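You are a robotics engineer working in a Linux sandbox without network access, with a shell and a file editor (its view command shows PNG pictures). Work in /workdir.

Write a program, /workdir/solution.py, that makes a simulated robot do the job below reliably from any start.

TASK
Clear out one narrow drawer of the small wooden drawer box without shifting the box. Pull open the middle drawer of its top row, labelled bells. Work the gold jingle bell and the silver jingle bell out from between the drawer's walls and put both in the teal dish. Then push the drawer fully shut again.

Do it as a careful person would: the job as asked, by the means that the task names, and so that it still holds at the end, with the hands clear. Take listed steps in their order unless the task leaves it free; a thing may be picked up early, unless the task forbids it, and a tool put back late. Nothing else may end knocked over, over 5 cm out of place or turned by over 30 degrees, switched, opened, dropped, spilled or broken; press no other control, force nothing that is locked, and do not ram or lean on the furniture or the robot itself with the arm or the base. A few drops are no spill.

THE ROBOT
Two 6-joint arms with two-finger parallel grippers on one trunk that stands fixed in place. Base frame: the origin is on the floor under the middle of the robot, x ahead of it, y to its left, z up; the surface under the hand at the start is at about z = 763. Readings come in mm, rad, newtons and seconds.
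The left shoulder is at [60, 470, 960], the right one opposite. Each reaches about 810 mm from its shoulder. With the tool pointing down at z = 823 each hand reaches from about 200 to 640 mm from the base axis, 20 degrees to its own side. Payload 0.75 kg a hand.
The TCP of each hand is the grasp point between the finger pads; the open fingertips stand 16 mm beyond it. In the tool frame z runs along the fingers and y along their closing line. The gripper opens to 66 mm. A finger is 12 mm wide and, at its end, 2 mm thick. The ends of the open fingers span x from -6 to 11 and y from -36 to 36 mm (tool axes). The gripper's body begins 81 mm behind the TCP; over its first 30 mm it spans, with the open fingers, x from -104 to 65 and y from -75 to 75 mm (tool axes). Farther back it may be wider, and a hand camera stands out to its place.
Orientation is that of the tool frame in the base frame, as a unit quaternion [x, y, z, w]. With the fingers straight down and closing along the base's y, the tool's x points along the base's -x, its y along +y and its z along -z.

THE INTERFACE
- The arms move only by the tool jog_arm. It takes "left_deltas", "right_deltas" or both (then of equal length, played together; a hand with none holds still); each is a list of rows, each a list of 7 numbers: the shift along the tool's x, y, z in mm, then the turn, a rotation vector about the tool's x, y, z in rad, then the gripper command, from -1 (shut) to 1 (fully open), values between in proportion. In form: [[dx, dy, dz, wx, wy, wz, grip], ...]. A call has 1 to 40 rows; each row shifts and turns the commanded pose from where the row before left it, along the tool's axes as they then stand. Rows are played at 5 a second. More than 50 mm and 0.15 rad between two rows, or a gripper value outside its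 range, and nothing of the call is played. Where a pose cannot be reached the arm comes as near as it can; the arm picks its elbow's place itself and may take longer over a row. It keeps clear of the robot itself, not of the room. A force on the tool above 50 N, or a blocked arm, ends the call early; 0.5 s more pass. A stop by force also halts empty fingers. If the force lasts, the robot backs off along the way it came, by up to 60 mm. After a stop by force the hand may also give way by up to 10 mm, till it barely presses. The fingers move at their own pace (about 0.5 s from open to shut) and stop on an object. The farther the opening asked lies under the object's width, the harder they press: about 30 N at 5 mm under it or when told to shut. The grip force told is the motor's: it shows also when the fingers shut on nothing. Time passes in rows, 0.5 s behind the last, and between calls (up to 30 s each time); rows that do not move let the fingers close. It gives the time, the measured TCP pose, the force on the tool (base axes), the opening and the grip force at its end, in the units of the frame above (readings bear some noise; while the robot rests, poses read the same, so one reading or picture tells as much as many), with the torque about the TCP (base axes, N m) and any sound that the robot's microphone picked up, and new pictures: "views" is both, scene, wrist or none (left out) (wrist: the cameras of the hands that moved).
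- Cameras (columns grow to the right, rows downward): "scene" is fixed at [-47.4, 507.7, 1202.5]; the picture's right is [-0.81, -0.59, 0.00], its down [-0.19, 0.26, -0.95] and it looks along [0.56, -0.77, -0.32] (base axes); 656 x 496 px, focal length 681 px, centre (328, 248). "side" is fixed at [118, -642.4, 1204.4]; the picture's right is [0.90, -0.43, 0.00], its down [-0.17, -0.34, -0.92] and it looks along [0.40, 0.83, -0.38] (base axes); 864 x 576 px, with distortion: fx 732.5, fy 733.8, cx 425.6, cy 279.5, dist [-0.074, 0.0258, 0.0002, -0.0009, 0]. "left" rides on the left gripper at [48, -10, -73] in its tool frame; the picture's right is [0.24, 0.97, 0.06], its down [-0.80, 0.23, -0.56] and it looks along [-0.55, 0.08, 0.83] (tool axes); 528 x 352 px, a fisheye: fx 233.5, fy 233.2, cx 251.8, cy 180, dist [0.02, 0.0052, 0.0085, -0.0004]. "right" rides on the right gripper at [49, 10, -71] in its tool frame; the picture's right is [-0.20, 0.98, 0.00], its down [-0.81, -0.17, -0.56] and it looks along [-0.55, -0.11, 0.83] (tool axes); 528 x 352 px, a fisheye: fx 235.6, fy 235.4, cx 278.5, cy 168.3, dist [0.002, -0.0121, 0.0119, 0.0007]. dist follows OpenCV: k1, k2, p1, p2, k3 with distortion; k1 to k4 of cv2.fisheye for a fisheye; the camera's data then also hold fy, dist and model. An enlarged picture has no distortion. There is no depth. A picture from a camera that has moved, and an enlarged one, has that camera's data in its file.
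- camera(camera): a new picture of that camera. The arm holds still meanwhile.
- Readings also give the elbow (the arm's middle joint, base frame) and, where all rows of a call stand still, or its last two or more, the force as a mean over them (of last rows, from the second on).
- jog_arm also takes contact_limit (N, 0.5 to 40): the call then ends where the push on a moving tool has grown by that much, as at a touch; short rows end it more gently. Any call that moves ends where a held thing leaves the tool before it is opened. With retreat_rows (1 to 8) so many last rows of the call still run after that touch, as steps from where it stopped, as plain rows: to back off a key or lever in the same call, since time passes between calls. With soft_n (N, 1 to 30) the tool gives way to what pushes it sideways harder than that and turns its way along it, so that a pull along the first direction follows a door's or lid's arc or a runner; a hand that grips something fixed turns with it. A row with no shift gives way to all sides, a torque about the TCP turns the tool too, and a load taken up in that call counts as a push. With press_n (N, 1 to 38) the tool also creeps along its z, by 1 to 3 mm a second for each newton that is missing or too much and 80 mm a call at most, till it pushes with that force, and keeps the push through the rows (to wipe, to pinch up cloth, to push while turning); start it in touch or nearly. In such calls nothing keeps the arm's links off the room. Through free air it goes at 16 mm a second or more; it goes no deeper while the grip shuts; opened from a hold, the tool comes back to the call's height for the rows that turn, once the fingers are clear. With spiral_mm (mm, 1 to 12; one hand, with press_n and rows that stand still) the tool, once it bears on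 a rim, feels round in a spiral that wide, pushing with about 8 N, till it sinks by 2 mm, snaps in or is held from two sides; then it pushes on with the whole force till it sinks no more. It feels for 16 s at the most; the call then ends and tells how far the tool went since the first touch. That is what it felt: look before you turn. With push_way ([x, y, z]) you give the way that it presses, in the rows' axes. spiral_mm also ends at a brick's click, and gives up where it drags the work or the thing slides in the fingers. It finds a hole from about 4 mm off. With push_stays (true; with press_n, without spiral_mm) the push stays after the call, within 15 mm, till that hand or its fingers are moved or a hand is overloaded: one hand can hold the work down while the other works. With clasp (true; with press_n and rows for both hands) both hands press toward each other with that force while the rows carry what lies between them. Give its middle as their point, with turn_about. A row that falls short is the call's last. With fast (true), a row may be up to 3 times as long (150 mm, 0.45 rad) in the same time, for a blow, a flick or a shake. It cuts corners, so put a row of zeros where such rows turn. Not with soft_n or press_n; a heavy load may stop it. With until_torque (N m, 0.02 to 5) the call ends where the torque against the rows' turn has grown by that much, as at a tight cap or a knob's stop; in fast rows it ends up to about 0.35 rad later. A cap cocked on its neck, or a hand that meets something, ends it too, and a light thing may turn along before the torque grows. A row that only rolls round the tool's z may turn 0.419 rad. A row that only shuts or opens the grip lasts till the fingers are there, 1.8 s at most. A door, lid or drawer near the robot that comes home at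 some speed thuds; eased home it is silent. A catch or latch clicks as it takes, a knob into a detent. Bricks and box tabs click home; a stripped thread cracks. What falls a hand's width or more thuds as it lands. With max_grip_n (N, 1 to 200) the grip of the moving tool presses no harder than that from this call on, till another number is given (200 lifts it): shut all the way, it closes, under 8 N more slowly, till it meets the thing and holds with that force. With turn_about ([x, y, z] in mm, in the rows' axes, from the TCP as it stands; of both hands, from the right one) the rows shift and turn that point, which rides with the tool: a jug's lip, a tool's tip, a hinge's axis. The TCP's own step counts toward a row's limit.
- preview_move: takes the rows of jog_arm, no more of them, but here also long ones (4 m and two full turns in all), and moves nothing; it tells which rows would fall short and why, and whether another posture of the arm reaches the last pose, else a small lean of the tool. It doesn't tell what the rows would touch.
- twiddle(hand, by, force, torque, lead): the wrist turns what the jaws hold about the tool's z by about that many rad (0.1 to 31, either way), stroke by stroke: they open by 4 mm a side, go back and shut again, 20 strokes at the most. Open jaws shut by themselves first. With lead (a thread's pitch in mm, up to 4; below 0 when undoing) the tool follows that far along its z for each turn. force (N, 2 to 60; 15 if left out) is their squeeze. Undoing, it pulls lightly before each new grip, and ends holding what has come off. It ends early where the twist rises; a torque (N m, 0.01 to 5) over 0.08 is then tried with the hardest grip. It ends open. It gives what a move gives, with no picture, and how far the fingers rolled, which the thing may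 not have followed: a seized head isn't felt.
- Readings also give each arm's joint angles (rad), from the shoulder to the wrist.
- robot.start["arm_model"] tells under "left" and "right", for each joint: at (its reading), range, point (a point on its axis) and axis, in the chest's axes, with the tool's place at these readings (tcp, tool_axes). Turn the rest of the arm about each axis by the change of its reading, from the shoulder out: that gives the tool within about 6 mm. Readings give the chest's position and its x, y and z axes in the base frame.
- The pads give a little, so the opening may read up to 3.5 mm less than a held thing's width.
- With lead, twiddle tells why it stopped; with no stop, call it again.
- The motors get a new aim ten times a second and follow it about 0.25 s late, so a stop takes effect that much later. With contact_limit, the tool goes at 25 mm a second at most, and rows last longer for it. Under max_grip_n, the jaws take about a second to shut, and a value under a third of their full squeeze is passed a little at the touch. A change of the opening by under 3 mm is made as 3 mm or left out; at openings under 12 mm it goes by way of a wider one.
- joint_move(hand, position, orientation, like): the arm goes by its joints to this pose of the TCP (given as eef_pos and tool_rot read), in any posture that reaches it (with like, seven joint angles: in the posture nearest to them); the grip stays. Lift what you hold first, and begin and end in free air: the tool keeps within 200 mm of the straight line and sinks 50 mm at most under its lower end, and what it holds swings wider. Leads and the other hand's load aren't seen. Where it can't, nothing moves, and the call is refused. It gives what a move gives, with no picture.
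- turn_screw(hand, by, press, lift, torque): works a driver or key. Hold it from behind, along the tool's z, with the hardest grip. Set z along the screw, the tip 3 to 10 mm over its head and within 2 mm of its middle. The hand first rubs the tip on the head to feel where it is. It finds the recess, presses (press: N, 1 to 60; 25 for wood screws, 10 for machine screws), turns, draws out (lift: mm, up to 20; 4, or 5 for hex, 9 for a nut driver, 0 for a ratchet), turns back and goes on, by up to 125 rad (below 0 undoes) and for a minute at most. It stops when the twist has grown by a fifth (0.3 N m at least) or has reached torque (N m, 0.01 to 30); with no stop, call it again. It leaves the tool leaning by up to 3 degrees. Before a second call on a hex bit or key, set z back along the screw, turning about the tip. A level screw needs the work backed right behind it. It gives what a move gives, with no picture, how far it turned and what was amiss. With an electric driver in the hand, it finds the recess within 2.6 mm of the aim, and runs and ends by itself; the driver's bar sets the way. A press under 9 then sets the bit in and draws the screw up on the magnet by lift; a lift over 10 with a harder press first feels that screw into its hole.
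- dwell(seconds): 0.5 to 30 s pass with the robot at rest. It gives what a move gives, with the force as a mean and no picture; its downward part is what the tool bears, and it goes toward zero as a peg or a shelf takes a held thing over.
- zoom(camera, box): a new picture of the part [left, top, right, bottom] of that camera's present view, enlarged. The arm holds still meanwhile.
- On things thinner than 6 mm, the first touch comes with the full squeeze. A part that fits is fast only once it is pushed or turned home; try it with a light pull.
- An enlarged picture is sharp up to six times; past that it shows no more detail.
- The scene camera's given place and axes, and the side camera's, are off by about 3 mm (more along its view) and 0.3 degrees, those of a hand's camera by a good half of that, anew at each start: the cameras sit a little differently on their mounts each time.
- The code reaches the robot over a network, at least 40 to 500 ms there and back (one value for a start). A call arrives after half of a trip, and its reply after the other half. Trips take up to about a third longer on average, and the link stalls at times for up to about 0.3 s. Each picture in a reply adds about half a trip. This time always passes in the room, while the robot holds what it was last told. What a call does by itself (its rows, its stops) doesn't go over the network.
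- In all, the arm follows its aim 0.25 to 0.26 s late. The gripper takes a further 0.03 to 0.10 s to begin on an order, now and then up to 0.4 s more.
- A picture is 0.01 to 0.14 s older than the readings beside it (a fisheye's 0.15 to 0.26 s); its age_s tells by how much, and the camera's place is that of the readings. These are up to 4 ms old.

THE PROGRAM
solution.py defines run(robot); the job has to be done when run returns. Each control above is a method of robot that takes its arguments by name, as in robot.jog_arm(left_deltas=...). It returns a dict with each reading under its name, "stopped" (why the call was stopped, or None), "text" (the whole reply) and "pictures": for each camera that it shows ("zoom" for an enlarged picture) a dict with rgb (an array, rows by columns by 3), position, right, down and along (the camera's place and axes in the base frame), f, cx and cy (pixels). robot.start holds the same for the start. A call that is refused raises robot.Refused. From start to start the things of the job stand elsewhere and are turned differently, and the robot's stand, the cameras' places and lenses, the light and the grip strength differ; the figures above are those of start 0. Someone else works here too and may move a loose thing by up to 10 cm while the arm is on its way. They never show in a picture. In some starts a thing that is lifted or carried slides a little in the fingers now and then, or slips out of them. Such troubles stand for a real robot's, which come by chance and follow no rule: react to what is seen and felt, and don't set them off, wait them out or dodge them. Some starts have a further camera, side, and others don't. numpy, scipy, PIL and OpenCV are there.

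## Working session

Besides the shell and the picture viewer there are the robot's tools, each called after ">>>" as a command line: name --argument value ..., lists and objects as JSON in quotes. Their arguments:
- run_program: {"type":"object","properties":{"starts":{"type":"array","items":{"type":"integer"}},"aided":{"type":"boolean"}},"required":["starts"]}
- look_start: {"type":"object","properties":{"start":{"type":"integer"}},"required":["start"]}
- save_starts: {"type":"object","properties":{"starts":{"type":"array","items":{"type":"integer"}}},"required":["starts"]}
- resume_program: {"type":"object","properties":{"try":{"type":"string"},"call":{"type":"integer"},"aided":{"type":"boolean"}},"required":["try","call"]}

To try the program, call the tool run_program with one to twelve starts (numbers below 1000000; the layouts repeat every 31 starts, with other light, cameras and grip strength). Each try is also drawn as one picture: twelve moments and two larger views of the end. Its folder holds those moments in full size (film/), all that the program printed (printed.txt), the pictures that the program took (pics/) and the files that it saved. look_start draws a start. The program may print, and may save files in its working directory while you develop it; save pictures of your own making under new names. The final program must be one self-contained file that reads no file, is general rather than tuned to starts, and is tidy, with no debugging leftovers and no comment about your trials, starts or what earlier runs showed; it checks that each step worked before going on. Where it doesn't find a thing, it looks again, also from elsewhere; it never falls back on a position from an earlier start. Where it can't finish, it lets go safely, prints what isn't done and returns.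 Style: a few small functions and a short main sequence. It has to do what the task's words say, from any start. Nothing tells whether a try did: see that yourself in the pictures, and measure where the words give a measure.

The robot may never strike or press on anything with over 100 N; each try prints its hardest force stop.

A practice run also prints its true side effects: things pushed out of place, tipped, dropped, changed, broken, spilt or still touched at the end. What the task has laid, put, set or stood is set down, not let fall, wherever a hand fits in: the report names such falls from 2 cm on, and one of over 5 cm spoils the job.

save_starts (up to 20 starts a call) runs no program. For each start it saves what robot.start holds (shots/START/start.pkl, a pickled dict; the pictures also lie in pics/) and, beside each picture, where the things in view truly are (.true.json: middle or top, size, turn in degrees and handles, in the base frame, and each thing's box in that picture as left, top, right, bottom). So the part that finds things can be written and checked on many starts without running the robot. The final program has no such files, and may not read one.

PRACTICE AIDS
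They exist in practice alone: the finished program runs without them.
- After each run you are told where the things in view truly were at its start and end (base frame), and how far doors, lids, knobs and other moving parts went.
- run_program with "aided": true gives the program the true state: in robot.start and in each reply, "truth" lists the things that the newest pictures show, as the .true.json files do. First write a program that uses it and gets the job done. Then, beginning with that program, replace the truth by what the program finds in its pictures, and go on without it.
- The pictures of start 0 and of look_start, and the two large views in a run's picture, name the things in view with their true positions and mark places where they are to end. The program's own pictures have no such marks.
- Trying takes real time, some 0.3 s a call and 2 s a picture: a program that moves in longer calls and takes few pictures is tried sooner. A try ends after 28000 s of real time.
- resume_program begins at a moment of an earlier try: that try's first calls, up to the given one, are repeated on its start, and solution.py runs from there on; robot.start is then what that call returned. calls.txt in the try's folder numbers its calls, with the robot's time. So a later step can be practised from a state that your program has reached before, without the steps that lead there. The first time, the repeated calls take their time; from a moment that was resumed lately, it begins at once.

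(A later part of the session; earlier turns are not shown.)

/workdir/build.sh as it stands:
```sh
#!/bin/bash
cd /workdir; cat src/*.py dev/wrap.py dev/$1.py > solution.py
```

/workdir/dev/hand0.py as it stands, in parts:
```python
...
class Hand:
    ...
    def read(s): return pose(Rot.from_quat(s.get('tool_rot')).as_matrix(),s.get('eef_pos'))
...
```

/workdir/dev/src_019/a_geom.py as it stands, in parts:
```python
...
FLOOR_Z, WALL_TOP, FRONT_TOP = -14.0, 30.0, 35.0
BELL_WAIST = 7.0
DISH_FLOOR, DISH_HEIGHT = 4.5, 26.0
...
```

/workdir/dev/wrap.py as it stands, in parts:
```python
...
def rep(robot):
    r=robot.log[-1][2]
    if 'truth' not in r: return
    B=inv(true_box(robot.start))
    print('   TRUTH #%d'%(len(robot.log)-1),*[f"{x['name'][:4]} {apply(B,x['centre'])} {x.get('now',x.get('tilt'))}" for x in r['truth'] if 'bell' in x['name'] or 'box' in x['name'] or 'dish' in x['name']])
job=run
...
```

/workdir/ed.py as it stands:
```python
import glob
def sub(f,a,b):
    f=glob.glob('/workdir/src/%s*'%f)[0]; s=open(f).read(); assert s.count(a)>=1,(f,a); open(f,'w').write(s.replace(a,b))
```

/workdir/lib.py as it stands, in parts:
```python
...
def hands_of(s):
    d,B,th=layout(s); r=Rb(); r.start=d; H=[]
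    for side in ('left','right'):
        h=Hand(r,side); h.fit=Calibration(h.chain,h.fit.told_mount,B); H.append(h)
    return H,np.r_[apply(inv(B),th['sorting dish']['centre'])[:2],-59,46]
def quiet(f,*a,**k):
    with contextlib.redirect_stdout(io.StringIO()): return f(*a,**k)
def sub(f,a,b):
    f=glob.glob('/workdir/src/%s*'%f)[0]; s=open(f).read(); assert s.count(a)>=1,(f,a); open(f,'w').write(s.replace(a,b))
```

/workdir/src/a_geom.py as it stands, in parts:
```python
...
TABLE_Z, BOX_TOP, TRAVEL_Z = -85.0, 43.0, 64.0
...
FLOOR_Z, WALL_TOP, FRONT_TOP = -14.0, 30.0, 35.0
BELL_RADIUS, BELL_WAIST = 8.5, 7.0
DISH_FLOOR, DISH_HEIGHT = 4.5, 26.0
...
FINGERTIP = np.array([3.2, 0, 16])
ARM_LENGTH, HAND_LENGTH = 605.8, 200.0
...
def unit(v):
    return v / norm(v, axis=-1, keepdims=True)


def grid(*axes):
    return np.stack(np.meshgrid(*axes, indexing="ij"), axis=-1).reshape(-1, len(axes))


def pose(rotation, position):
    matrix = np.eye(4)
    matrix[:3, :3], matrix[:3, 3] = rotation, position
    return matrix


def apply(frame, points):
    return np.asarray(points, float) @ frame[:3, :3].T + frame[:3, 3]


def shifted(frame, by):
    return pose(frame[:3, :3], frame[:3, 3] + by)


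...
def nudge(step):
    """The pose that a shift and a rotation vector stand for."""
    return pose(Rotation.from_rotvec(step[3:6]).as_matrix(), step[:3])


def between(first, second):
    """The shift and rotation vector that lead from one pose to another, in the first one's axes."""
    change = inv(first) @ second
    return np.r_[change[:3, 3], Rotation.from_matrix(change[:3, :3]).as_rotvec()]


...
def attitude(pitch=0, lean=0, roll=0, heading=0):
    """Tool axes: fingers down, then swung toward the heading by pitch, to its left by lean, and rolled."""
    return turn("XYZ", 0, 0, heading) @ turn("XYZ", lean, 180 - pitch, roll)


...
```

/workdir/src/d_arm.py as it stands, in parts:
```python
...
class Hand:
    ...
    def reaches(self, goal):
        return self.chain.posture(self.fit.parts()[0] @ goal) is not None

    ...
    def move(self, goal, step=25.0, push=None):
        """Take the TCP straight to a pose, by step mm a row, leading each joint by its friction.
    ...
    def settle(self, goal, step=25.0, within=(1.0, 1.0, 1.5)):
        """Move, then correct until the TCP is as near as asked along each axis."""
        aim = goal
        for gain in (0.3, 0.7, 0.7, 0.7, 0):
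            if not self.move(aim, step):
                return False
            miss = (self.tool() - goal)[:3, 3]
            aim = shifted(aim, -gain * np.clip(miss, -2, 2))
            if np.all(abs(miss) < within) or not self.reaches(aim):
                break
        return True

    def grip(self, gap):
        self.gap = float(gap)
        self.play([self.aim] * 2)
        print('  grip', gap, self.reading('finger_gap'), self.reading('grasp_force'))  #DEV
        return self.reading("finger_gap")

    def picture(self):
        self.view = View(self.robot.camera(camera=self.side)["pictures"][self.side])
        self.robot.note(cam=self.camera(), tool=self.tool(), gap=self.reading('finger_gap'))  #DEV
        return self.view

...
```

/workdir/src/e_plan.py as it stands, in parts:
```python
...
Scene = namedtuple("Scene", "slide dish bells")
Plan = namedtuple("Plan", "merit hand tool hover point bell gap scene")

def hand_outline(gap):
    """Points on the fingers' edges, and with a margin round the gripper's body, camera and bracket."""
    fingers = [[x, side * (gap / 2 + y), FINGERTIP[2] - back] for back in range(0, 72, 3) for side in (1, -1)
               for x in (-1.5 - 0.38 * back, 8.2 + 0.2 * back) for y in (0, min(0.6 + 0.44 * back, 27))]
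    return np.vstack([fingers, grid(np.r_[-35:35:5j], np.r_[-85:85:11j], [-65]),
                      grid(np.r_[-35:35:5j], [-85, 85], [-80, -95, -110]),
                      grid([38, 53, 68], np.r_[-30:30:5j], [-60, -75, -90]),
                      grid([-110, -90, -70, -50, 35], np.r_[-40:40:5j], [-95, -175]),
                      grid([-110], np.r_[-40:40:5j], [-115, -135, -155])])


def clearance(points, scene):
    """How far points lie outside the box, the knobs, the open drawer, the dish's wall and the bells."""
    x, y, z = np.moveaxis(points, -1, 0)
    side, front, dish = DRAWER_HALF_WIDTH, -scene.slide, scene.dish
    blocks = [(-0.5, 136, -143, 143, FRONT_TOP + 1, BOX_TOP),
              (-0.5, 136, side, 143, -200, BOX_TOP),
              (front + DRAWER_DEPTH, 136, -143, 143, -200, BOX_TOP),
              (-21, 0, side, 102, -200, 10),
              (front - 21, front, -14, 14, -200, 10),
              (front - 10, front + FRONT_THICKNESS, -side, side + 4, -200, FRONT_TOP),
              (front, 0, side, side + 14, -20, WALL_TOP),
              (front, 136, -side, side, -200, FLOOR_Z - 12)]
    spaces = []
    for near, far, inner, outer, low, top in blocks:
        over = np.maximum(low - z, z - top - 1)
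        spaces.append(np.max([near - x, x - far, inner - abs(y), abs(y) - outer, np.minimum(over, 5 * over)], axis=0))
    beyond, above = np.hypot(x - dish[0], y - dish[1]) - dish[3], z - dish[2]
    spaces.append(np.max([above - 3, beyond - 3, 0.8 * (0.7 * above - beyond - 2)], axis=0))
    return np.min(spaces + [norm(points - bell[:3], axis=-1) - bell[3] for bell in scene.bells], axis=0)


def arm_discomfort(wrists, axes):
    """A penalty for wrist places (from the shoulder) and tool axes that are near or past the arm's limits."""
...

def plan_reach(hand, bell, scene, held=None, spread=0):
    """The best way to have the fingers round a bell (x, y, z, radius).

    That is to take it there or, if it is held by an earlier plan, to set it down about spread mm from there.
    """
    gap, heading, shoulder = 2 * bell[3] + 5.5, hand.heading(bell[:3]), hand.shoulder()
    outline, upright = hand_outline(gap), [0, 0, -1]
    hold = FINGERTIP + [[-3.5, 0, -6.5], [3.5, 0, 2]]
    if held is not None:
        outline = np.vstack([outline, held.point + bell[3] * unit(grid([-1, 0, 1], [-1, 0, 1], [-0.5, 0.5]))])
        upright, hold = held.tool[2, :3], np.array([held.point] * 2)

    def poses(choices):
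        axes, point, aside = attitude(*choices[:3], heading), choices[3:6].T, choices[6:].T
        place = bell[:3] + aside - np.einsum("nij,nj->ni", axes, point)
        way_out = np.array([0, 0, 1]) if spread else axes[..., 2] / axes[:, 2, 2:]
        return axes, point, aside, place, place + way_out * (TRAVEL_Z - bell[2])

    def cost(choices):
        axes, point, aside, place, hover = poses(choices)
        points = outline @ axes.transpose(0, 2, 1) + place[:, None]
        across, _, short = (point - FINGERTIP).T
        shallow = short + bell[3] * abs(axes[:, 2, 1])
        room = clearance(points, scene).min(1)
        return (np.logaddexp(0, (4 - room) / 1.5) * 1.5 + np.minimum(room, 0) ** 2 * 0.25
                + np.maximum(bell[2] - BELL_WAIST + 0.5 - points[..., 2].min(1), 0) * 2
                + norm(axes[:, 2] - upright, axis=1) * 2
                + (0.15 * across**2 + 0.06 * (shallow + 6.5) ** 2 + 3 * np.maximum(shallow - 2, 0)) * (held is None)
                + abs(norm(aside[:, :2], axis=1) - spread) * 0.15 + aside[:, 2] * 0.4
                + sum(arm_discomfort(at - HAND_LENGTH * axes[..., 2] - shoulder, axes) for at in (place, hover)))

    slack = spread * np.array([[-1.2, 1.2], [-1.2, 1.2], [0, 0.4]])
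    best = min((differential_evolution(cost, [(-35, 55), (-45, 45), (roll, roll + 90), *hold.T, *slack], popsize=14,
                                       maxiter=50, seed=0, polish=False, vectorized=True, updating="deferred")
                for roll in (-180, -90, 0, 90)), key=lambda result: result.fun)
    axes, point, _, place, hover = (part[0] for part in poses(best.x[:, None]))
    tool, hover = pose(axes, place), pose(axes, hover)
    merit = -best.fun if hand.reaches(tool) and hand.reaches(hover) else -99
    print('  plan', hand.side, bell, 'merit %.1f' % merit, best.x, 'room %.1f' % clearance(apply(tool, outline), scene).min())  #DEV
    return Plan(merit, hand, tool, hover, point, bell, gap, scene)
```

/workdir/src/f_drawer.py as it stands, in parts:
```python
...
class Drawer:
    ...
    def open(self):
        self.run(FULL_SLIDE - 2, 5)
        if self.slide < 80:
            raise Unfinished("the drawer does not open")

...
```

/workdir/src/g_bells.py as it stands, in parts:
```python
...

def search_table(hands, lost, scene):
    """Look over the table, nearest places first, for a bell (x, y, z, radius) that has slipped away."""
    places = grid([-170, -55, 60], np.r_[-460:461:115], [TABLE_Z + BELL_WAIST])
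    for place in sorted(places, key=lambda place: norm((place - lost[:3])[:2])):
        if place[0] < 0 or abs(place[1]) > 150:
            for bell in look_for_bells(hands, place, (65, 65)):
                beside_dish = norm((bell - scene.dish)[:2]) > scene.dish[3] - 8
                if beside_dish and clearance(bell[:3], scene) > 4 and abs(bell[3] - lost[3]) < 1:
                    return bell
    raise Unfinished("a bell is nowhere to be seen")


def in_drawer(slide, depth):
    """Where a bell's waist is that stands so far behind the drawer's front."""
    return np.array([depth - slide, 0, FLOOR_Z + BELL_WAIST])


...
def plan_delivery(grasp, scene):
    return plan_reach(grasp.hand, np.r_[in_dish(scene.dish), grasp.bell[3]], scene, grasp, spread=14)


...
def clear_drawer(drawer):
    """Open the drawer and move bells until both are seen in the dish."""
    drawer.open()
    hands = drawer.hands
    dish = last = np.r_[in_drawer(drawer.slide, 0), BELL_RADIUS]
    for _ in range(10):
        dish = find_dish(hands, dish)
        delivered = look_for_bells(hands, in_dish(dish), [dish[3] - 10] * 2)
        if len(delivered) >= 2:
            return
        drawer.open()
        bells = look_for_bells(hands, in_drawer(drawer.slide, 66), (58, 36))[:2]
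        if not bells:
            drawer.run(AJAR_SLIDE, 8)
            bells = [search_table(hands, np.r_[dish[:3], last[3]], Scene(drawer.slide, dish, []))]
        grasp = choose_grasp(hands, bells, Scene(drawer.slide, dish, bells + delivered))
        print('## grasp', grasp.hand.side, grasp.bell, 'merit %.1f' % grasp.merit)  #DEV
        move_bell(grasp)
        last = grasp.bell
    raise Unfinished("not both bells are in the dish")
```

View /workdir/v/a.png

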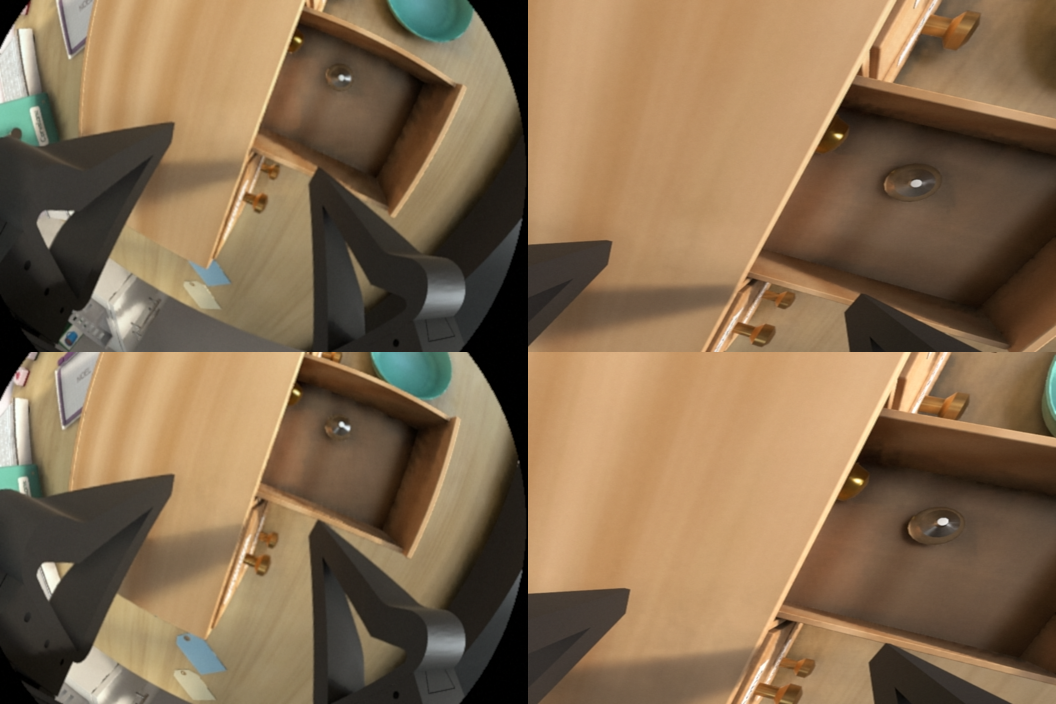

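```bash
cd /workdir && cat > e1.py <<'E'
from ed import sub
s=open('src/e_plan.py').read()
a=s.index('def hand_outline'); b=s.index('def clearance')
s=s[:a]+'''def hand_outline():
    """Points on the shut fingers' edges and round the path of the gripper's body, camera and bracket.

    Also gives how each point shifts for each mm that the fingers open.
    """
    finger = np.array([[x, y, FINGERTIP[2] - back] for back in range(0, 72, 3)
                       for x in (-1.5 - 0.38 * back, 8.2 + 0.2 * back) for y in (0, min(0.6 + 0.44 * back, 27))])
    body = np.vstack([grid(np.r_[-35:35:5j], np.r_[-85:85:11j], [-65]),
                      grid(np.r_[-35:35:5j], [-85, 85], np.r_[-80:-140:5j]),
                      grid([45, 68], np.r_[-30:30:5j], np.r_[-60:-135:6j]),
                      grid([-110, -90, -70, -50, 35], np.r_[-40:40:5j], [-95, -175]),
                      grid([-110], np.r_[-40:40:5j], np.r_[-115:-155:3j])])
    opening = np.repeat([[0, 0.5, 0], [0, -0.5, 0], [0, 0, 0]], [len(finger), len(finger), len(body)], axis=0)
    return np.vstack([finger, finger * [1, -1, 1], body]), opening


'''+s[b:]
a=s.index('def plan_reach')
s=s[:a]+'''def plan_reach(hand, bell, scene, held=None, spread=0):
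    """The best way to have the fingers round a bell (x, y, z, radius).

    That is to take it there or, if it is held by an earlier plan, to set it down about spread mm from there.
    """
    heading, shoulder = hand.heading(bell[:3]), hand.shoulder()
    outline, opening = hand_outline()
    upright, hold = [0, 0, -1], FINGERTIP + [[-3.5, 0, -6.5], [3.5, 0, 2]]
    if held is not None:
        load = held.point + bell[3] * unit(grid([-1, 0, 1], [-1, 0, 1], [-0.5, 0.5]))
        outline, opening = np.vstack([outline, load]), np.vstack([opening, 0 * load])
        upright, hold = held.tool[2, :3], np.array([held.point] * 2)

    def poses(choices):
        axes, point, aside = attitude(*choices[:3], heading), choices[3:6].T, choices[6:9].T
        place = bell[:3] + aside - np.einsum("nij,nj->ni", axes, point)
        way_out = np.array([0, 0, 1]) if spread else axes[..., 2] / axes[:, 2, 2:]
        return axes, point, aside, 2 * bell[3] + choices[9], place, place + way_out * (TRAVEL_Z - bell[2])

    def cost(choices):
        axes, point, aside, gap, place, hover = poses(choices)
        points = (outline + gap[:, None, None] * opening) @ axes.transpose(0, 2, 1) + place[:, None]
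        across, _, short = (point - FINGERTIP).T
        shallow = short + bell[3] * abs(axes[:, 2, 1])
        poor_hold = 0.15 * across**2 + 0.06 * (shallow + 6.5) ** 2 + 3 * np.maximum(shallow - 2, 0)
        room = clearance(points, scene).min(1)
        return (np.logaddexp(0, (4 - room) / 1.5) * 1.5 + np.minimum(room, 0) ** 2 * 0.25
                + np.maximum(bell[2] - BELL_WAIST + 0.5 - points[..., 2].min(1), 0) * 2
                + norm(axes[:, 2] - upright, axis=1) * 2
                + (poor_hold + 0.02 * (11 - choices[9]) ** 2) * (held is None)
                + abs(norm(aside[:, :2], axis=1) - spread) * 0.15 + aside[:, 2] * 0.4
                + sum(arm_discomfort(at - HAND_LENGTH * axes[..., 2] - shoulder, axes) for at in (place, hover)))

    bounds = [*hold.T, *spread * np.array([[-1.2, 1.2], [-1.2, 1.2], [0, 0.4]]), (5.5, 11)]
    best = min((differential_evolution(cost, [(-35, 55), (-45, 45), (roll, roll + 90), *bounds], popsize=14,
                                       maxiter=50, seed=0, polish=False, vectorized=True, updating="deferred")
                for roll in (-180, -90, 0, 90)), key=lambda result: result.fun)
    axes, point, _, gap, place, hover = (part[0] for part in poses(best.x[:, None]))
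    tool, hover = pose(axes, place), pose(axes, hover)
    merit = -best.fun if hand.reaches(tool) and hand.reaches(hover) else -99
    print('  plan', hand.side, bell, 'merit %.1f' % merit, best.x, 'room %.1f' % clearance(apply(tool, outline + gap * opening), scene).min())  #DEV
    return Plan(merit, hand, tool, hover, point, bell, gap, scene)


'''
open('src/e_plan.py','w').write(s)
sub('d','''        """Move, then correct until the TCP is as near as asked along each axis."""''','''        """Move, then correct until the TCP is as near as asked along each axis. False if it is held up."""''')
sub('d','''            aim = shifted(aim, -gain * np.clip(miss, -2, 2))
''','''            if gain != 0.3 and norm(np.maximum(abs(miss) - within, 0)) > 3:
                return False
            aim = shifted(aim, -gain * np.clip(miss, -2, 2))
''')
E
python e1.py; cat > t20.py <<'E'
from lib import *
O,P=hand_outline()
for s in map(int,sys.argv[1:]):
    H,dish=hands_of(s); sc=Scene(94.5,dish,[]); print('layout',s); t=time.time()
    for x in (-80,-70,-45,-15,0,10,22):
        row=[]
        for y in (-30,-15,0,15,30):
            p=max((quiet(plan_reach,h,np.array([x,y,-7,8.5]),sc) for h in H),key=lambda p:p.merit); pts=apply(p.tool,O+p.gap*P)
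            row.append('%s%5.1f (%4.1f %4.1f %4.1f)'%(p.hand.side[0],p.merit,p.point[2]-16+8.5*abs(p.tool[2,1]),p.gap-17,clearance(pts,sc).min()))
        print('%4d'%x,*row)
    print('%.2fs a plan'%((time.time()-t)/70))
E
python t20.py 20; grep -n "def settle" -A16 src/d_arm.py
```

```text
layout 20
 -80 l-11.5 ( 2.0  5.5 -1.0) l -3.7 (-1.7  5.8  3.9) l -1.4 (-5.5  8.4  4.6) l -3.8 (-1.5  6.7  3.5) r-11.5 ( 2.0  5.6 -1.2)
 -70 l -6.7 (-1.2  5.7  0.2) l -3.0 (-1.8  5.9  5.0) l -0.5 (-6.4  8.5  5.9) l -3.0 (-1.7  5.8  5.1) l -6.8 (-0.8  6.4  0.3)
 -45 l -1.2 (-5.3  9.1  4.9) l -0.5 (-5.7  8.9  6.5) l -0.5 (-5.7  9.0  6.5) l -0.5 (-5.7  9.1  6.4) l -1.2 (-5.4  9.1  4.9)
 -15 l -9.0 ( 1.7  5.5  0.6) l -3.3 (-1.6  6.4  4.4) l -1.1 (-4.7 10.4  4.9) l -3.3 (-1.7  6.0  4.4) l -8.2 ( 2.0  5.5  2.0)
   0 l-13.9 ( 2.0  5.7 -2.4) l -4.9 (-3.1  5.7  2.0) l -3.3 (-4.5  7.3  2.6) l -4.9 (-2.9  5.6  2.0) l-11.3 ( 1.1  5.6 -1.2)
  10 l-18.3 (-2.1  5.6 -5.0) l -6.9 (-2.4  8.9 -0.1) l -4.4 (-4.9  5.9  1.9) r -6.4 (-2.8  6.7  0.5) l-14.6 ( 1.4  6.1 -2.8)
  22 l-29.0 ( 2.0  5.6 -6.8) l-17.6 ( 0.2  7.8 -3.9) r-10.3 (-0.4  7.2 -1.2) l-12.6 ( 1.6  9.2 -1.7) r-24.3 ( 1.7  6.0 -5.7)
1.24s a plan
213:    def settle(self, goal, step=25.0, within=(1.0, 1.0, 1.5)):
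214-        """Move, then correct until the TCP is as near as asked along each axis. False if it is held up."""
215-        aim = goal
216-        for gain in (0.3, 0.7, 0.7, 0.7, 0):
217-            if not self.move(aim, step):
218-                return False
219-            miss = (self.tool() - goal)[:3, 3]
220-            if gain != 0.3 and norm(np.maximum(abs(miss) - within, 0)) > 3:
221-                return False
222-            aim = shifted(aim, -gain * np.clip(miss, -2, 2))
223-            if np.all(abs(miss) < within) or not self.reaches(aim):
224-                break
225-        return True
226-
227-    def grip(self, gap):
228-        self.gap = float(gap)
229-        self.play([self.aim] * 2)
```

```bash
cd /workdir && cat > e1.py <<'E'
from ed import sub
s=open('src/d_arm.py').read()
a=s.index('        for gain in (0.3'); b=s.index('    def grip')
s=s[:a]+'''        for attempt in range(5):
            if not self.move(aim, step):
                return False
            miss = (self.tool() - goal)[:3, 3]
            excess = norm(np.maximum(abs(miss) - within, 0))
            aim = shifted(aim, -(0.7 if attempt else 0.3) * np.clip(miss, -2, 2))
            if excess == 0 or (attempt and excess > 3) or not self.reaches(aim):
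                break
        return excess <= 3

'''+s[b:]
open('src/d_arm.py','w').write(s)
sub('e','maxiter=50','maxiter=70')
E
python e1.py; cat > t44.py <<'E'
import glob,re,numpy as np
for d in sorted(glob.glob('runs/01[789]*')+glob.glob('runs/02*')):
    prev=None; out=[]
    for l in open(d+'/out.txt'):
        m=re.match(r'  move (.) \[(.*?)\] err \[(.*?)\].*# (\d+)',l)
        if m:
            g=np.array(m[2].split(),float); e=np.array(m[3].split(),float)
            if prev is not None and np.linalg.norm(g-prev)<1.1 and abs(e).max()>3.5: out.append((m[4],g.round().tolist(),e.tolist()))
            prev=g
    if out: print(d,out[:3])
E
python t44.py | cut -c1-250
```

```text
runs/018_start1018 [('84', [-35.0, -4.0, 5.0], [2.9, 4.2, 9.7])]
runs/018_start1020 [('107', [-49.0, -6.0, 4.0], [3.0, 2.6, 8.5])]
runs/019_start2021 [('36', [41.0, 103.0, 62.0], [-4.3, 2.8, -1.7])]
runs/019_start2028 [('94', [-50.0, -14.0, 17.0], [2.8, 2.2, 3.9])]
runs/019_start2033 [('111', [-110.0, -149.0, 74.0], [-0.3, -0.4, 7.2]), ('217', [-14.0, 93.0, -55.0], [6.6, -3.0, 16.6]), ('222', [-9.0, 93.0, -67.0], [7.2, -7.0, 27.4])]
runs/020_start2031 [('100', [-71.0, 1.0, 7.0], [27.2, -23.9, 9.2]), ('133', [-46.0, 1.0, 8.0], [22.6, -38.0, 0.5])]
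runs/021_start2031 [('34', [53.0, 86.0, 131.0], [0.1, 0.9, -4.9]), ('78', [53.0, 86.0, 131.0], [0.6, 0.3, -3.7])]
runs/022_start1012 [('106', [-18.0, -20.0, 21.0], [2.2, 0.4, 5.1]), ('111', [-7.0, -22.0, 9.0], [-0.3, -3.4, 15.8]), ('116', [0.0, -24.0, 0.0], [0.6, -0.2, 5.5])]
runs/022_start2029 [('190', [-78.0, -28.0, 5.0], [7.1, 3.5, 8.2])]
runs/022_start2033 [('131', [-36.0, 7.0, 15.0], [-2.6, 1.9, -4.1])]
```

```bash
cd /workdir && for r in 018_start1018 018_start1020 019_start2028; do echo == $r; awk '/## grasp/{c++} c==1' runs/$r/out.txt | sed -E 's/ +/ /g' | cut -c1-130 | awk '{print} /grip 0/{exit}'; awk '/## grasp/{exit} /plan right.* -7\. /' runs/$r/out.txt | sed -E 's/ +/ /g'; done
```

```text
== 018_start1018
## grasp right [-32.9 -3.5 -7. 8. ] merit -2.3
 move r [-47.5 -27.2 76.7] err [1.5 0.5 1.4] F [-12.8 -10.6 -0.9] gap 21.2 t 163.2 # 79
 sight 56 True chi 3 jump [-0. -0.4 -0.5] box [574.6 -24.6 843.9] zeros [ 3.1 5.9 -0.5 -59.8 27.2 51.4] mount [-1.5 1.4 -0.3]
 move r [-39.4 -12.2 31.8] err [ 0.1 -1.1 1.5] F [-21.3 -19.2 -1. ] gap 21.2 t 165.8 # 81
 move r [-36.7 -7.3 16.9] err [1.1 1.2 0.5] F [-24.6 -20.9 -1.2] gap 21.2 t 167.7 # 82
 move r [-34.6 -3.5 5.7] err [1.8 2.8 3.2] F [-3.7 -4.4 3.5] gap 21.2 t 169.7 # 83
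 move r [-35.2 -4.1 5.1] err [2.9 4.2 9.7] F [16.1 13.9 0.6] gap 21.2 t 171.1 # 84
 move r [-36.6 -5.5 3.7] err [1. 2.4 2.5] F [27.1 24.8 -2.1] gap 21.2 t 173.2 # 85
 grip 0 13.9 32.9
 plan right [-57.3 29.2 -7. 8. ] merit -5.3 [ 19.9 20.1 129. 3.1 0. 11.5 0. 0. 0. ] room 0.7
 plan right [-32.9 -3.5 -7. 8. ] merit -2.3 [ 20. 5.6 -38. 4. 0. 12.1 0. 0. 0. ] room 5.7
== 018_start1020
## grasp right [-48.7 -7.1 -7. 8. ] merit -0.7
 move l [-160.8 376. 205.5] err [0.9 1.6 1.4] F [ 1.5 -0.5 -9.4] gap 66.0 t 194.1 # 100
 move r [-48.3 -21.8 74.9] err [ 2. -2.3 -1.4] F [-18.3 -24.4 -4.2] gap 21.6 t 198.9 # 101
 sight 48 True chi 1 jump [-0.1 -0.2 -0.4] box [456.1 39.5 842.3] zeros [ -16.4 4.3 -4.9 -12.9 -21.7 -101.1] mount [-0.7 0.2 0.2]
 move r [-48.6 -12.1 31.3] err [ 1.5 -0.8 -0.1] F [2. 0.6 5.6] gap 21.6 t 200.6 # 103
 move r [-48.7 -8.7 15.6] err [ 3. -0.6 -0.7] F [-17.5 -24.8 -1. ] gap 21.6 t 202.1 # 104
 move r [-49.3 -8.5 15.8] err [ 2. -1.7 0.8] F [21.3 26.3 -2. ] gap 21.6 t 203.2 # 105
 move r [-48.8 -6.1 3.9] err [ 1.9 -0.4 0.6] F [-0.3 -1.2 4.3] gap 21.6 t 205.0 # 106
 move r [-49.3 -6. 3.7] err [3. 2.6 8.5] F [ -8. -12.8 -5.2] gap 21.6 t 205.9 # 107
 move r [-50.7 -7.4 2.3] err [2. 0.5 1.4] F [21.4 27.4 -1.4] gap 21.6 t 207.5 # 108
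 grip 0 14.6 31.3
 plan right [-66.7 16.9 -7. 8. ] merit -2.8 [13.4 3. 58.1 2.9 0. 12.4 0. 0. 0. ] room 4.0
 plan right [-48.7 -7.1 -7. 8. ] merit -0.7 [ 10.3 7.1 -34.9 3.4 0. 10.4 0. 0. 0. ] room 6.5
== 019_start2028
## grasp right [-49.7 -14.6 -7. 8.2] merit -2.0
 move l [-171.5 411.6 212.3] err [ 3.5 -0.6 2. ] F [ 0.4 -1.6 -8.6] gap 65.9 t 168.6 # 89
 move r [-53.1 -25.9 75.4] err [ 1.2 -1.8 -1.1] F [-23.2 -27.5 -5.5] gap 21.6 t 173.2 # 90
 sight 54 True chi 3 jump [-0.5 0.5 -0. ] box [489.4 26.8 838.1] zeros [-0.5 3.4 2.8 0.3 -2.3 20.2] mount [-0.6 0.4 -0.3]
 move r [-51.2 -17.9 31.9] err [-0.1 1.1 0.7] F [4.6 3.8 6.5] gap 21.6 t 174.9 # 92
 move r [-50.6 -15. 16.2] err [-0.5 -1.6 -3.8] F [-20.6 -25.1 -0.2] gap 21.6 t 176.5 # 93
 move r [-50.4 -14.5 16.8] err [2.8 2.2 3.9] F [-5. -6.3 -8.6] gap 21.6 t 177.4 # 94
 move r [-51.8 -15.9 15.4] err [1.2 0.7 1.6] F [25.3 29.6 -0.3] gap 21.6 t 178.6 # 95
 move r [-50.1 -12.8 4.4] err [1.7 2.4 2.5] F [-3.3 -5.7 3.9] gap 21.6 t 180.4 # 96
 move r [-50.6 -13.4 3.8] err [0.7 1.1 1.1] F [24. 28.4 -2.6] gap 21.6 t 181.6 # 97
 grip 0 14.8 32.6
 plan right [-63.9 28.6 -7. 8.2] merit -6.3 [ 12.3 20.2 127. 3.5 0. 11.8 0. 0. 0. ] room -0.0
 plan right [-49.7 -14.6 -7. 8.2] merit -2.0 [ 9.2 5.5 -43.2 3.8 0. 10.9 0. 0. 0. ] room 3.7
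```

```bash
cd /workdir && cat > t45.py <<'E'
from lib import *
np.set_printoptions(precision=0)
for r,ii in (('018_start1018',range(81,86)),('018_start1020',range(103,109)),('019_start2028',range(92,98))):
    log=load(r); print(r)
    for i in ii:
        k=log[i][1]
        print(i,'want',1000*(k['q']-k['first']),'got',1000*(k['reached']-k['first']),'way',k['way'],'lead',1000*k['lead'],len(k['right_deltas']))
    print(k['q'].round(2).tolist())
E
python t45.py | sed -E 's/\. / /g; s/\.\]/]/g; s/ +/ /g'
```

```text
018_start1018
81 want [ 11 106 -47 -2 -64 1] got [ 10 108 -59 -4 -48 -0] way [ 1 1 -1 -1 -1 1] lead [ 3 -9 -4 -6 -5 4] 6
82 want [ 4 43 -27 1 -23 4] got [ 4 53 -48 -1 -14 3] way [ 1 1 -1 0 -1 1] lead [ 3 -10 -4 -3 -6 4] 5
83 want [ 2 28 -15 1 -12 3] got [ 3 42 -53 -1 5 12] way [ 1 1 -1 0 -1 1] lead [ 3 -11 -3 -3 -7 4] 6
84 want [ -2 -20 50 3 -24 -10] got [ 0 -4 -11 -1 8 1] way [-1 -1 1 1 -1 -1] lead [ -2 -53 1 -1 -7 -2] 3
85 want [ -2 -29 91 5 -49 -14] got [ -1 -26 80 5 -50 -14] way [-1 -1 1 1 -1 -1] lead [ -2 -53 1 -1 -7 -2] 6
[0.72, 1.0, 0.69, 0.11, 1.1, -0.71]
018_start1020
103 want [ 13 66 16 8 -84 -2] got [ 12 64 19 2 -88 -3] way [ 1 1 1 1 -1 -1] lead [ 1 -4 1 4 -7 -2] 5
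104 want [ 5 29 -4 6 -23 1] got [ 0 33 -10 5 -24 -1] way [ 1 1 -1 1 -1 0] lead [ 1 -4 -11 4 -6 -1] 5
105 want [ 5 -6 8 1 1 3] got [ 2 -4 2 -1 9 -0] way [ 1 -1 1 0 0 1] lead [ 1 -51 1 0 -2 1] 2
106 want [ 5 22 0 3 -26 3] got [ 3 25 -8 -1 -22 3] way [ 1 1 1 1 -1 1] lead [ 1 -5 1 4 -6 1] 6
107 want [ 3 -4 11 3 -6 -0] got [ 1 1 -27 4 17 0] way [ 1 -1 1 1 -1 0] lead [ 1 -51 1 4 -7 -1] 2
108 want [ 3 -16 64 0 -37 -2] got [ 1 -15 56 -2 -37 -2] way [ 1 -1 1 0 -1 -1] lead [ 1 -51 1 0 -7 -2] 5
[0.93, 0.95, 0.77, 0.14, 1.25, -0.67]
019_start2028
92 want [ 9 54 39 3 -97 -4] got [ 12 56 32 0 -95 -5] way [ 1 1 1 1 -1 -1] lead [ 4 -5 2 -0 -7 -5] 5
93 want [ 0 24 8 3 -31 0] got [ 1 33 3 -1 -22 2] way [ 0 1 1 1 -1 0] lead [-0 -5 3 -0 -7 -1] 5
94 want [ 0 -6 -2 5 -5 -1] got [ -1 3 -31 5 6 -1] way [ 0 -1 -1 1 -1 0] lead [ -0 -53 -11 -0 -8 -1] 2
95 want [ 1 -21 57 -0 -26 -1] got [ 1 -18 47 -2 -23 1] way [ 0 -1 1 0 -1 0] lead [ -0 -52 3 -2 -8 -1] 3
96 want [ 2 29 -14 1 -11 -2] got [ 3 28 -19 0 -19 -3] way [ 1 1 -1 0 -1 -1] lead [ 4 -6 -10 -2 -8 -5] 6
97 want [-1 -4 17 1 1 0] got [-0 -4 14 1 -2 -1] way [ 0 -1 1 0 0 0] lead [ -0 -53 4 -2 -2 -1] 3
[0.87, 0.98, 0.72, 0.1, 1.28, -0.8]
```

```bash
cd /workdir
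cat > e1.py <<'E'
from ed import sub
s=open('src/d_arm.py').read()
a=s.index('        aim = goal\n        for attempt'); b=s.index('    def grip')
s=s[:a]+'''        aim, far_off = goal, 0
        for gain in (0.3, 0.7, 0.7, 0.7, 0):
            if far_off == 2 or not self.move(aim, step):
                return False
            miss = (self.tool() - goal)[:3, 3]
            excess = norm(np.maximum(abs(miss) - within, 0))
            aim, far_off = shifted(aim, -gain * np.clip(miss, -2, 2)), far_off + 1 if excess > 3 else 0
            if excess == 0 or not self.reaches(aim):
                break
        return not far_off

'''+s[b:]
open('src/d_arm.py','w').write(s)
sub('g','''def search_table(hands, lost, scene):
    """Look over the table, nearest places first, for a bell (x, y, z, radius) that has slipped away."""''','''def search_table(hands, scene):
    """Look over the table, beginning near the dish, for a bell that has slipped away."""''')
sub('g','norm((place - lost[:3])[:2])','norm(place[:2] - scene.dish[:2])')
sub('g','''                beside_dish = norm((bell - scene.dish)[:2]) > scene.dish[3] - 8
                if beside_dish and clearance(bell[:3], scene) > 4 and abs(bell[3] - lost[3]) < 1:
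''','''                if norm((bell - scene.dish)[:2]) > scene.dish[3] - 8 and clearance(bell[:3], scene) > 4:
''')
sub('g','search_table(hands, np.r_[dish[:3], last[3]], Scene','search_table(hands, Scene')
sub('g','''    hands = drawer.hands
    dish = last = np.r_[in_drawer(drawer.slide, 0), BELL_RADIUS]
''','''    hands, dish = drawer.hands, in_drawer(drawer.slide, 0)
''')
sub('g','        last = grasp.bell\n','')
sub('a','BELL_RADIUS, BELL_WAIST = 8.5, 7.0','BELL_WAIST = 7.0')
E
python e1.py
cat > dev/lose.py <<'E'
_deliver=deliver
state={'n':0}
def deliver(grasp):
    state['n']+=1
    if state['n']==1:
        hand=grasp.hand; rng=np.random.default_rng(int(hand.robot.start['left_eef_pos'][0]*10))
        plan=plan_delivery(grasp,grasp.scene); u=rng.uniform(.25,.8)
        if plan.merit>-90: hand.move(grasp.hover@nudge(u*between(grasp.hover,plan.hover)),18)
        hand.grip(30); print('## let fall',u); hand.robot.dwell(seconds=3); hand.picture(); rep(hand.robot)
    else: _deliver(grasp)
def main(robot):
    job(robot)
E
./build.sh lose
```

```text
(no output)
```

>>> run_program --starts '[3001,3002,3003,3004,3005]' --aided true

```text
start 3001: the program ran to its end; ended at 471 s after 263 calls; force stops 0; side effects: none; picture: runs/023_start3001/film.png
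truly, at the start (base frame, mm): bells drawer middle [604.0, -4.0, 843.0], slid to 0.0 (shut 0.0, open 95.0); sorting dish middle [430.0, -172.0, 771.0], turned 167.0 degrees; small drawer box middle [613.0, -3.0, 822.0], turned -86.0 degrees; twine drawer middle [610.0, -97.0, 843.0], slid to 0.0 (shut 0.0, open 95.0); spare drawer middle [610.0, -97.0, 782.0], slid to 0.0 (shut 0.0, open 95.0); buttons drawer middle [597.0, 90.0, 843.0], slid to 0.0 (shut 0.0, open 95.0); enamel dot backing film middle [531.0, 201.0, 759.0], turned -81.0 degrees; gems drawer middle [604.0, -4.0, 782.0], slid to 0.0 (shut 0.0, open 95.0)
truly, at the end (base frame, mm): bells drawer middle [602.0, -2.0, 843.0], slid to 0.1 (shut 0.0, open 95.0); jingle bell middle [429.0, -158.0, 771.0], turned -129.0 degrees; sorting dish middle [430.0, -172.0, 771.0], turned 167.0 degrees; jingle bell middle [432.0, -180.0, 770.0], turned 12.0 degrees; small drawer box middle [612.0, -1.0, 822.0], turned -86.0 degrees; cream pulpboard tag middle [561.0, 394.0, 759.0], turned -106.0 degrees; blue pulpboard tag middle [548.0, 310.0, 759.0], turned -83.0 degrees; large enamel dot middle [504.0, 225.0, 761.0], turned -81.0 degrees; large enamel dot middle [515.0, 227.0, 761.0], turned -81.0 degrees; large enamel dot middle [527.0, 229.0, 761.0], turned -81.0 degrees; large enamel dot middle [538.0, 230.0, 761.0], turned -81.0 degrees; enamel dot backing film middle [531.0, 201.0, 759.0], turned -81.0 degrees
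truly, parts that move: bells drawer slides from 0 (shut) to 95 (open) mm: 0 at the start, 0 to 92.9 on the way, 0.1 at the end; twine drawer slides from 0 (shut) to 95 (open) mm: 0 at the start, 0 to 0 on the way, 0 at the end; spare drawer slides from 0 (shut) to 95 (open) mm: 0 at the start, 0 to 0 on the way, 0 at the end; buttons drawer slides from 0 (shut) to 95 (open) mm: 0 at the start, 0 to 0 on the way, 0 at the end; gems drawer slides from 0 (shut) to 95 (open) mm: 0 at the start, 0 to 0 on the way, 0 at the end; foam drawer slides from 0 (shut) to 95 (open) mm: 0 at the start, 0 to 0 on the way, 0 at the end; press crank turns from 0 (shut) to 1080 (open) degrees: 0 at the start, 0 to 0 on the way, 0 at the end; stamp press lid turns from 0 (shut) to 186 (open) degrees: -1.2 at the start, -1.2 to -1.2 on the way, -1.2 at the end

start 3002: the program ran to its end; ended at 2768 s after 1588 calls; force stops 2, the hardest at 50 N; side effects: none; picture: runs/023_start3002/film.png
truly, at the start (base frame, mm): bells drawer middle [634.0, -18.0, 846.0], slid to 0.0 (shut 0.0, open 95.0); sorting dish middle [464.0, -176.0, 775.0], turned 116.0 degrees; small drawer box middle [644.0, -18.0, 825.0], turned -93.0 degrees; buttons drawer middle [639.0, 75.0, 846.0], slid to 0.0 (shut 0.0, open 95.0); twine spool middle [607.0, -93.0, 848.0], turned -93.0 degrees; foam drawer middle [639.0, 75.0, 785.0], slid to 0.0 (shut 0.0, open 95.0); gems drawer middle [634.0, -18.0, 785.0], slid to 0.0 (shut 0.0, open 95.0); enamel dot backing film middle [615.0, 200.0, 762.0], turned -120.0 degrees; twine drawer middle [629.0, -111.0, 846.0], slid to 0.0 (shut 0.0, open 95.0); spare drawer middle [629.0, -111.0, 785.0], slid to 0.0 (shut 0.0, open 95.0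); blue pulpboard tag middle [606.0, 284.0, 762.0], turned -118.0 degrees
truly, at the end (base frame, mm): bells drawer middle [595.0, 6.0, 846.0], slid to 0.0 (shut 0.0, open 95.0); jingle bell middle [468.0, -161.0, 774.0], turned 109.0 degrees; sorting dish middle [461.0, -177.0, 775.0], turned 115.0 degrees; small drawer box middle [605.0, 7.0, 825.0], turned -84.0 degrees
truly, parts that move: bells drawer slides from 0 (shut) to 95 (open) mm: 0 at the start, 0 to 94.7 on the way, 0 at the end; buttons drawer slides from 0 (shut) to 95 (open) mm: 0 at the start, 0 to 0 on the way, 0 at the end; foam drawer slides from 0 (shut) to 95 (open) mm: 0 at the start, 0 to 0 on the way, 0 at the end; gems drawer slides from 0 (shut) to 95 (open) mm: 0 at the start, 0 to 0 on the way, 0 at the end; twine drawer slides from 0 (shut) to 95 (open) mm: 0 at the start, 0 to 0 on the way, 0 at the end; spare drawer slides from 0 (shut) to 95 (open) mm: 0 at the start, 0 to 0 on the way, 0 at the end; press crank turns from 0 (shut) to 1080 (open) degrees: 0 at the start, 0 to 0 on the way, 0 at the end; stamp press lid turns from 0 (shut) to 186 (open) degrees: -1.2 at the start, -1.2 to -1.2 on the way, -1.2 at the end

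start 3003: the program ran to its end; ended at 2734 s after 1598 calls; force stops 0; side effects: none; picture: runs/023_start3003/film.png
truly, at the start (base frame, mm): bells drawer middle [524.0, 43.0, 840.0], slid to 0.0 (shut 0.0, open 95.0); sorting dish middle [372.0, -149.0, 769.0], turned 76.0 degrees; small drawer box middle [534.0, 44.0, 819.0], turned -89.0 degrees; buttons drawer middle [522.0, 137.0, 840.0], slid to 0.0 (shut 0.0, open 95.0); twine spool middle [504.0, -33.0, 843.0], turned -89.0 degrees; foam drawer middle [522.0, 137.0, 779.0], slid to 0.0 (shut 0.0, open 95.0); twine drawer middle [527.0, -50.0, 840.0], slid to 0.0 (shut 0.0, open 95.0); gems drawer middle [524.0, 43.0, 779.0], slid to 0.0 (shut 0.0, open 95.0); enamel dot backing film middle [532.0, 246.0, 756.0], turned -75.0 degrees; spare drawer middle [527.0, -50.0, 779.0], slid to 0.0 (shut 0.0, open 95.0); blue pulpboard tag middle [516.0, 347.0, 756.0], turned -45.0 degrees; cream pulpboard tag middle [437.0, 399.0, 756.0], turned -86.0 degrees; ink pad lid middle [638.0, -251.0, 768.0], turned -72.0 degrees; cocoa card middle [555.0, -408.0, 763.0], turned -87.0 degrees
truly, at the end (base frame, mm): bells drawer middle [520.0, 39.0, 840.0], slid to 0.1 (shut 0.0, open 95.0); jingle bell middle [388.0, -148.0, 768.0], turned 96.0 degrees; sorting dish middle [373.0, -150.0, 769.0], turned 76.0 degrees; jingle bell middle [447.0, -43.0, 762.0], turned 51.0 degrees; small drawer box middle [530.0, 39.0, 819.0], turned -89.0 degrees; cream pulpboard tag middle [437.0, 399.0, 756.0], turned -86.0 degrees; blue pulpboard tag middle [516.0, 347.0, 756.0], turned -45.0 degrees; cocoa card middle [569.0, -406.0, 763.0], turned -87.0 degrees; enamel dot backing film middle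 [532.0, 246.0, 756.0], turned -75.0 degrees; buttons drawer middle [518.0, 132.0, 840.0], slid to 0.0 (shut 0.0, open 95.0); clear stamp block middle [568.0, -555.0, 769.0], turned -88.0 degrees; pull tab middle [594.0, -482.0, 763.0], slid to 0.0 (shut 0.0, open 12.0)
truly, parts that move: bells drawer slides from 0 (shut) to 95 (open) mm: 0 at the start, 0 to 95 on the way, 0.1 at the end; buttons drawer slides from 0 (shut) to 95 (open) mm: 0 at the start, 0 to 0 on the way, 0 at the end; foam drawer slides from 0 (shut) to 95 (open) mm: 0 at the start, 0 to 0 on the way, 0 at the end; twine drawer slides from 0 (shut) to 95 (open) mm: 0 at the start, 0 to 0 on the way, 0 at the end; gems drawer slides from 0 (shut) to 95 (open) mm: 0 at the start, 0 to 0 on the way, 0 at the end; spare drawer slides from 0 (shut) to 95 (open) mm: 0 at the start, 0 to 0 on the way, 0 at the end; pull tab slides from 0 (shut) to 12 (open) mm: 0 at the start, 0 to 0 on the way, 0 at the end; stamp press lid turns from 0 (shut) to 186 (open) degrees: -1.2 at the start, -1.2 to -1.2 on the way, -1.2 at the end

start 3004: the program ran to its end; ended at 615 s after 262 calls; force stops 0; side effects: none; picture: runs/023_start3004/film.png
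truly, at the start (base frame, mm): bells drawer middle [499.0, 47.0, 842.0], slid to 0.0 (shut 0.0, open 95.0); sorting dish middle [368.0, -78.0, 771.0], turned 7.0 degrees; small drawer box middle [509.0, 47.0, 822.0], turned -91.0 degrees; twine drawer middle [499.0, -46.0, 842.0], slid to 0.0 (shut 0.0, open 95.0); buttons drawer middle [500.0, 140.0, 842.0], slid to 0.0 (shut 0.0, open 95.0); spare drawer middle [499.0, -46.0, 781.0], slid to 0.0 (shut 0.0, open 95.0); gems drawer middle [499.0, 47.0, 781.0], slid to 0.0 (shut 0.0, open 95.0); foam drawer middle [500.0, 140.0, 781.0], slid to 0.0 (shut 0.0, open 95.0); enamel dot backing film middle [503.0, 258.0, 758.0], turned -111.0 degrees
truly, at the end (base frame, mm): bells drawer middle [499.0, 47.0, 842.0], slid to 0.0 (shut 0.0, open 95.0); jingle bell middle [362.0, -92.0, 770.0], turned 0.0 degrees; sorting dish middle [368.0, -80.0, 771.0], turned 7.0 degrees; jingle bell middle [380.0, -73.0, 768.0], turned 116.0 degrees; small drawer box middle [508.0, 47.0, 822.0], turned -91.0 degrees; cream pulpboard tag middle [537.0, 397.0, 758.0], turned -64.0 degrees; cocoa card middle [557.0, -416.0, 766.0], turned -88.0 degrees; enamel dot backing film middle [503.0, 258.0, 758.0], turned -111.0 degrees; blue pulpboard tag middle [560.0, 339.0, 758.0], turned -84.0 degrees; buttons drawer middle [500.0, 140.0, 842.0], slid to 0.0 (shut 0.0, open 95.0); pull tab middle [580.0, -493.0, 765.0], slid to 0.0 (shut 0.0, open 12.0); foam drawer middle [500.0, 140.0, 781.0], slid to 0.0 (shut 0.0, open 95.0)
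truly, parts that move: bells drawer slides from 0 (shut) to 95 (open) mm: 0 at the start, 0 to 95 on the way, 0 at the end; twine drawer slides from 0 (shut) to 95 (open) mm: 0 at the start, 0 to 0 on the way, 0 at the end; buttons drawer slides from 0 (shut) to 95 (open) mm: 0 at the start, 0 to 0 on the way, 0 at the end; spare drawer slides from 0 (shut) to 95 (open) mm: 0 at the start, 0 to 0 on the way, 0 at the end; gems drawer slides from 0 (shut) to 95 (open) mm: 0 at the start, 0 to 0 on the way, 0 at the end; foam drawer slides from 0 (shut) to 95 (open) mm: 0 at the start, 0 to 0 on the way, 0 at the end; pull tab slides from 0 (shut) to 12 (open) mm: 0 at the start, 0 to 0 on the way, 0 at the end; stamp press lid turns from 0 (shut) to 186 (open) degrees: -1.2 at the start, -1.2 to -1.2 on the way, -1.2 at the end

start 3005: the program ran to its end; ended at 520 s after 262 calls; force stops 0; side effects: none; picture: runs/023_start3005/film.png
truly, at the start (base frame, mm): bells drawer middle [639.0, 73.0, 848.0], slid to 0.0 (shut 0.0, open 95.0); sorting dish middle [442.0, -96.0, 777.0], turned -100.0 degrees; small drawer box middle [648.0, 72.0, 827.0], turned -96.0 degrees; buttons drawer middle [649.0, 166.0, 848.0], slid to 0.0 (shut 0.0, open 95.0); enamel dot backing film middle [609.0, 322.0, 764.0], turned -87.0 degrees; foam drawer middle [649.0, 166.0, 787.0], slid to 0.0 (shut 0.0, open 95.0); twine drawer middle [628.0, -20.0, 848.0], slid to 0.0 (shut 0.0, open 95.0); large enamel dot middle [620.0, 350.0, 766.0], turned -87.0 degrees; gems drawer middle [639.0, 73.0, 787.0], slid to 0.0 (shut 0.0, open 95.0); spare drawer middle [628.0, -20.0, 787.0], slid to 0.0 (shut 0.0, open 95.0); blue pulpboard tag middle [671.0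, 401.0, 764.0], turned -107.0 degrees; cream pulpboard tag middle [634.0, 467.0, 764.0], turned -102.0 degrees
truly, at the end (base frame, mm): bells drawer middle [638.0, 73.0, 848.0], slid to 0.0 (shut 0.0, open 95.0); jingle bell middle [447.0, -104.0, 778.0], turned 177.0 degrees; sorting dish middle [438.0, -97.0, 777.0], turned -100.0 degrees; jingle bell middle [422.0, -97.0, 777.0], turned 66.0 degrees; small drawer box middle [648.0, 72.0, 827.0], turned -97.0 degrees; large enamel dot middle [585.0, 348.0, 766.0], turned -87.0 degrees; small enamel dot middle [586.0, 337.0, 765.0], turned -87.0 degrees; small enamel dot middle [587.0, 328.0, 765.0], turned -87.0 degrees; small enamel dot middle [587.0, 320.0, 765.0], turned -87.0 degrees; large enamel dot middle [597.0, 349.0, 766.0], turned -87.0 degrees; cocoa card middle [606.0, -379.0, 771.0], turned -94.0 degrees; small enamel dot middle [588.0, 302.0, 765.0], turned -87.0 degrees; clear stamp block middle [599.0, -525.0, 776.0], turned -96.0 degrees; small enamel dot middle [589.0, 293.0, 765.0], turned -87.0 degrees; large enamel dot middle [608.0, 350.0, 766.0], turned -87.0 degrees; enamel dot backing film middle [609.0, 322.0, 764.0], turned -87.0 degrees
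truly, parts that move: bells drawer slides from 0 (shut) to 95 (open) mm: 0 at the start, 0 to 93.3 on the way, 0 at the end; buttons drawer slides from 0 (shut) to 95 (open) mm: 0 at the start, 0 to 0 on the way, 0 at the end; foam drawer slides from 0 (shut) to 95 (open) mm: 0 at the start, 0 to 0 on the way, 0 at the end; twine drawer slides from 0 (shut) to 95 (open) mm: 0 at the start, 0 to 0 on the way, 0 at the end; gems drawer slides from 0 (shut) to 95 (open) mm: 0 at the start, 0 to 0 on the way, 0 at the end; spare drawer slides from 0 (shut) to 95 (open) mm: 0 at the start, 0 to 0 on the way, 0 at the end; pull tab slides from 0 (shut) to 12 (open) mm: -0 at the start, -0 to -0 on the way, -0 at the end; stamp press lid turns from 0 (shut) to 186 (open) degrees: -1.2 at the start, -1.2 to -1.2 on the way, -1.2 at the end
```

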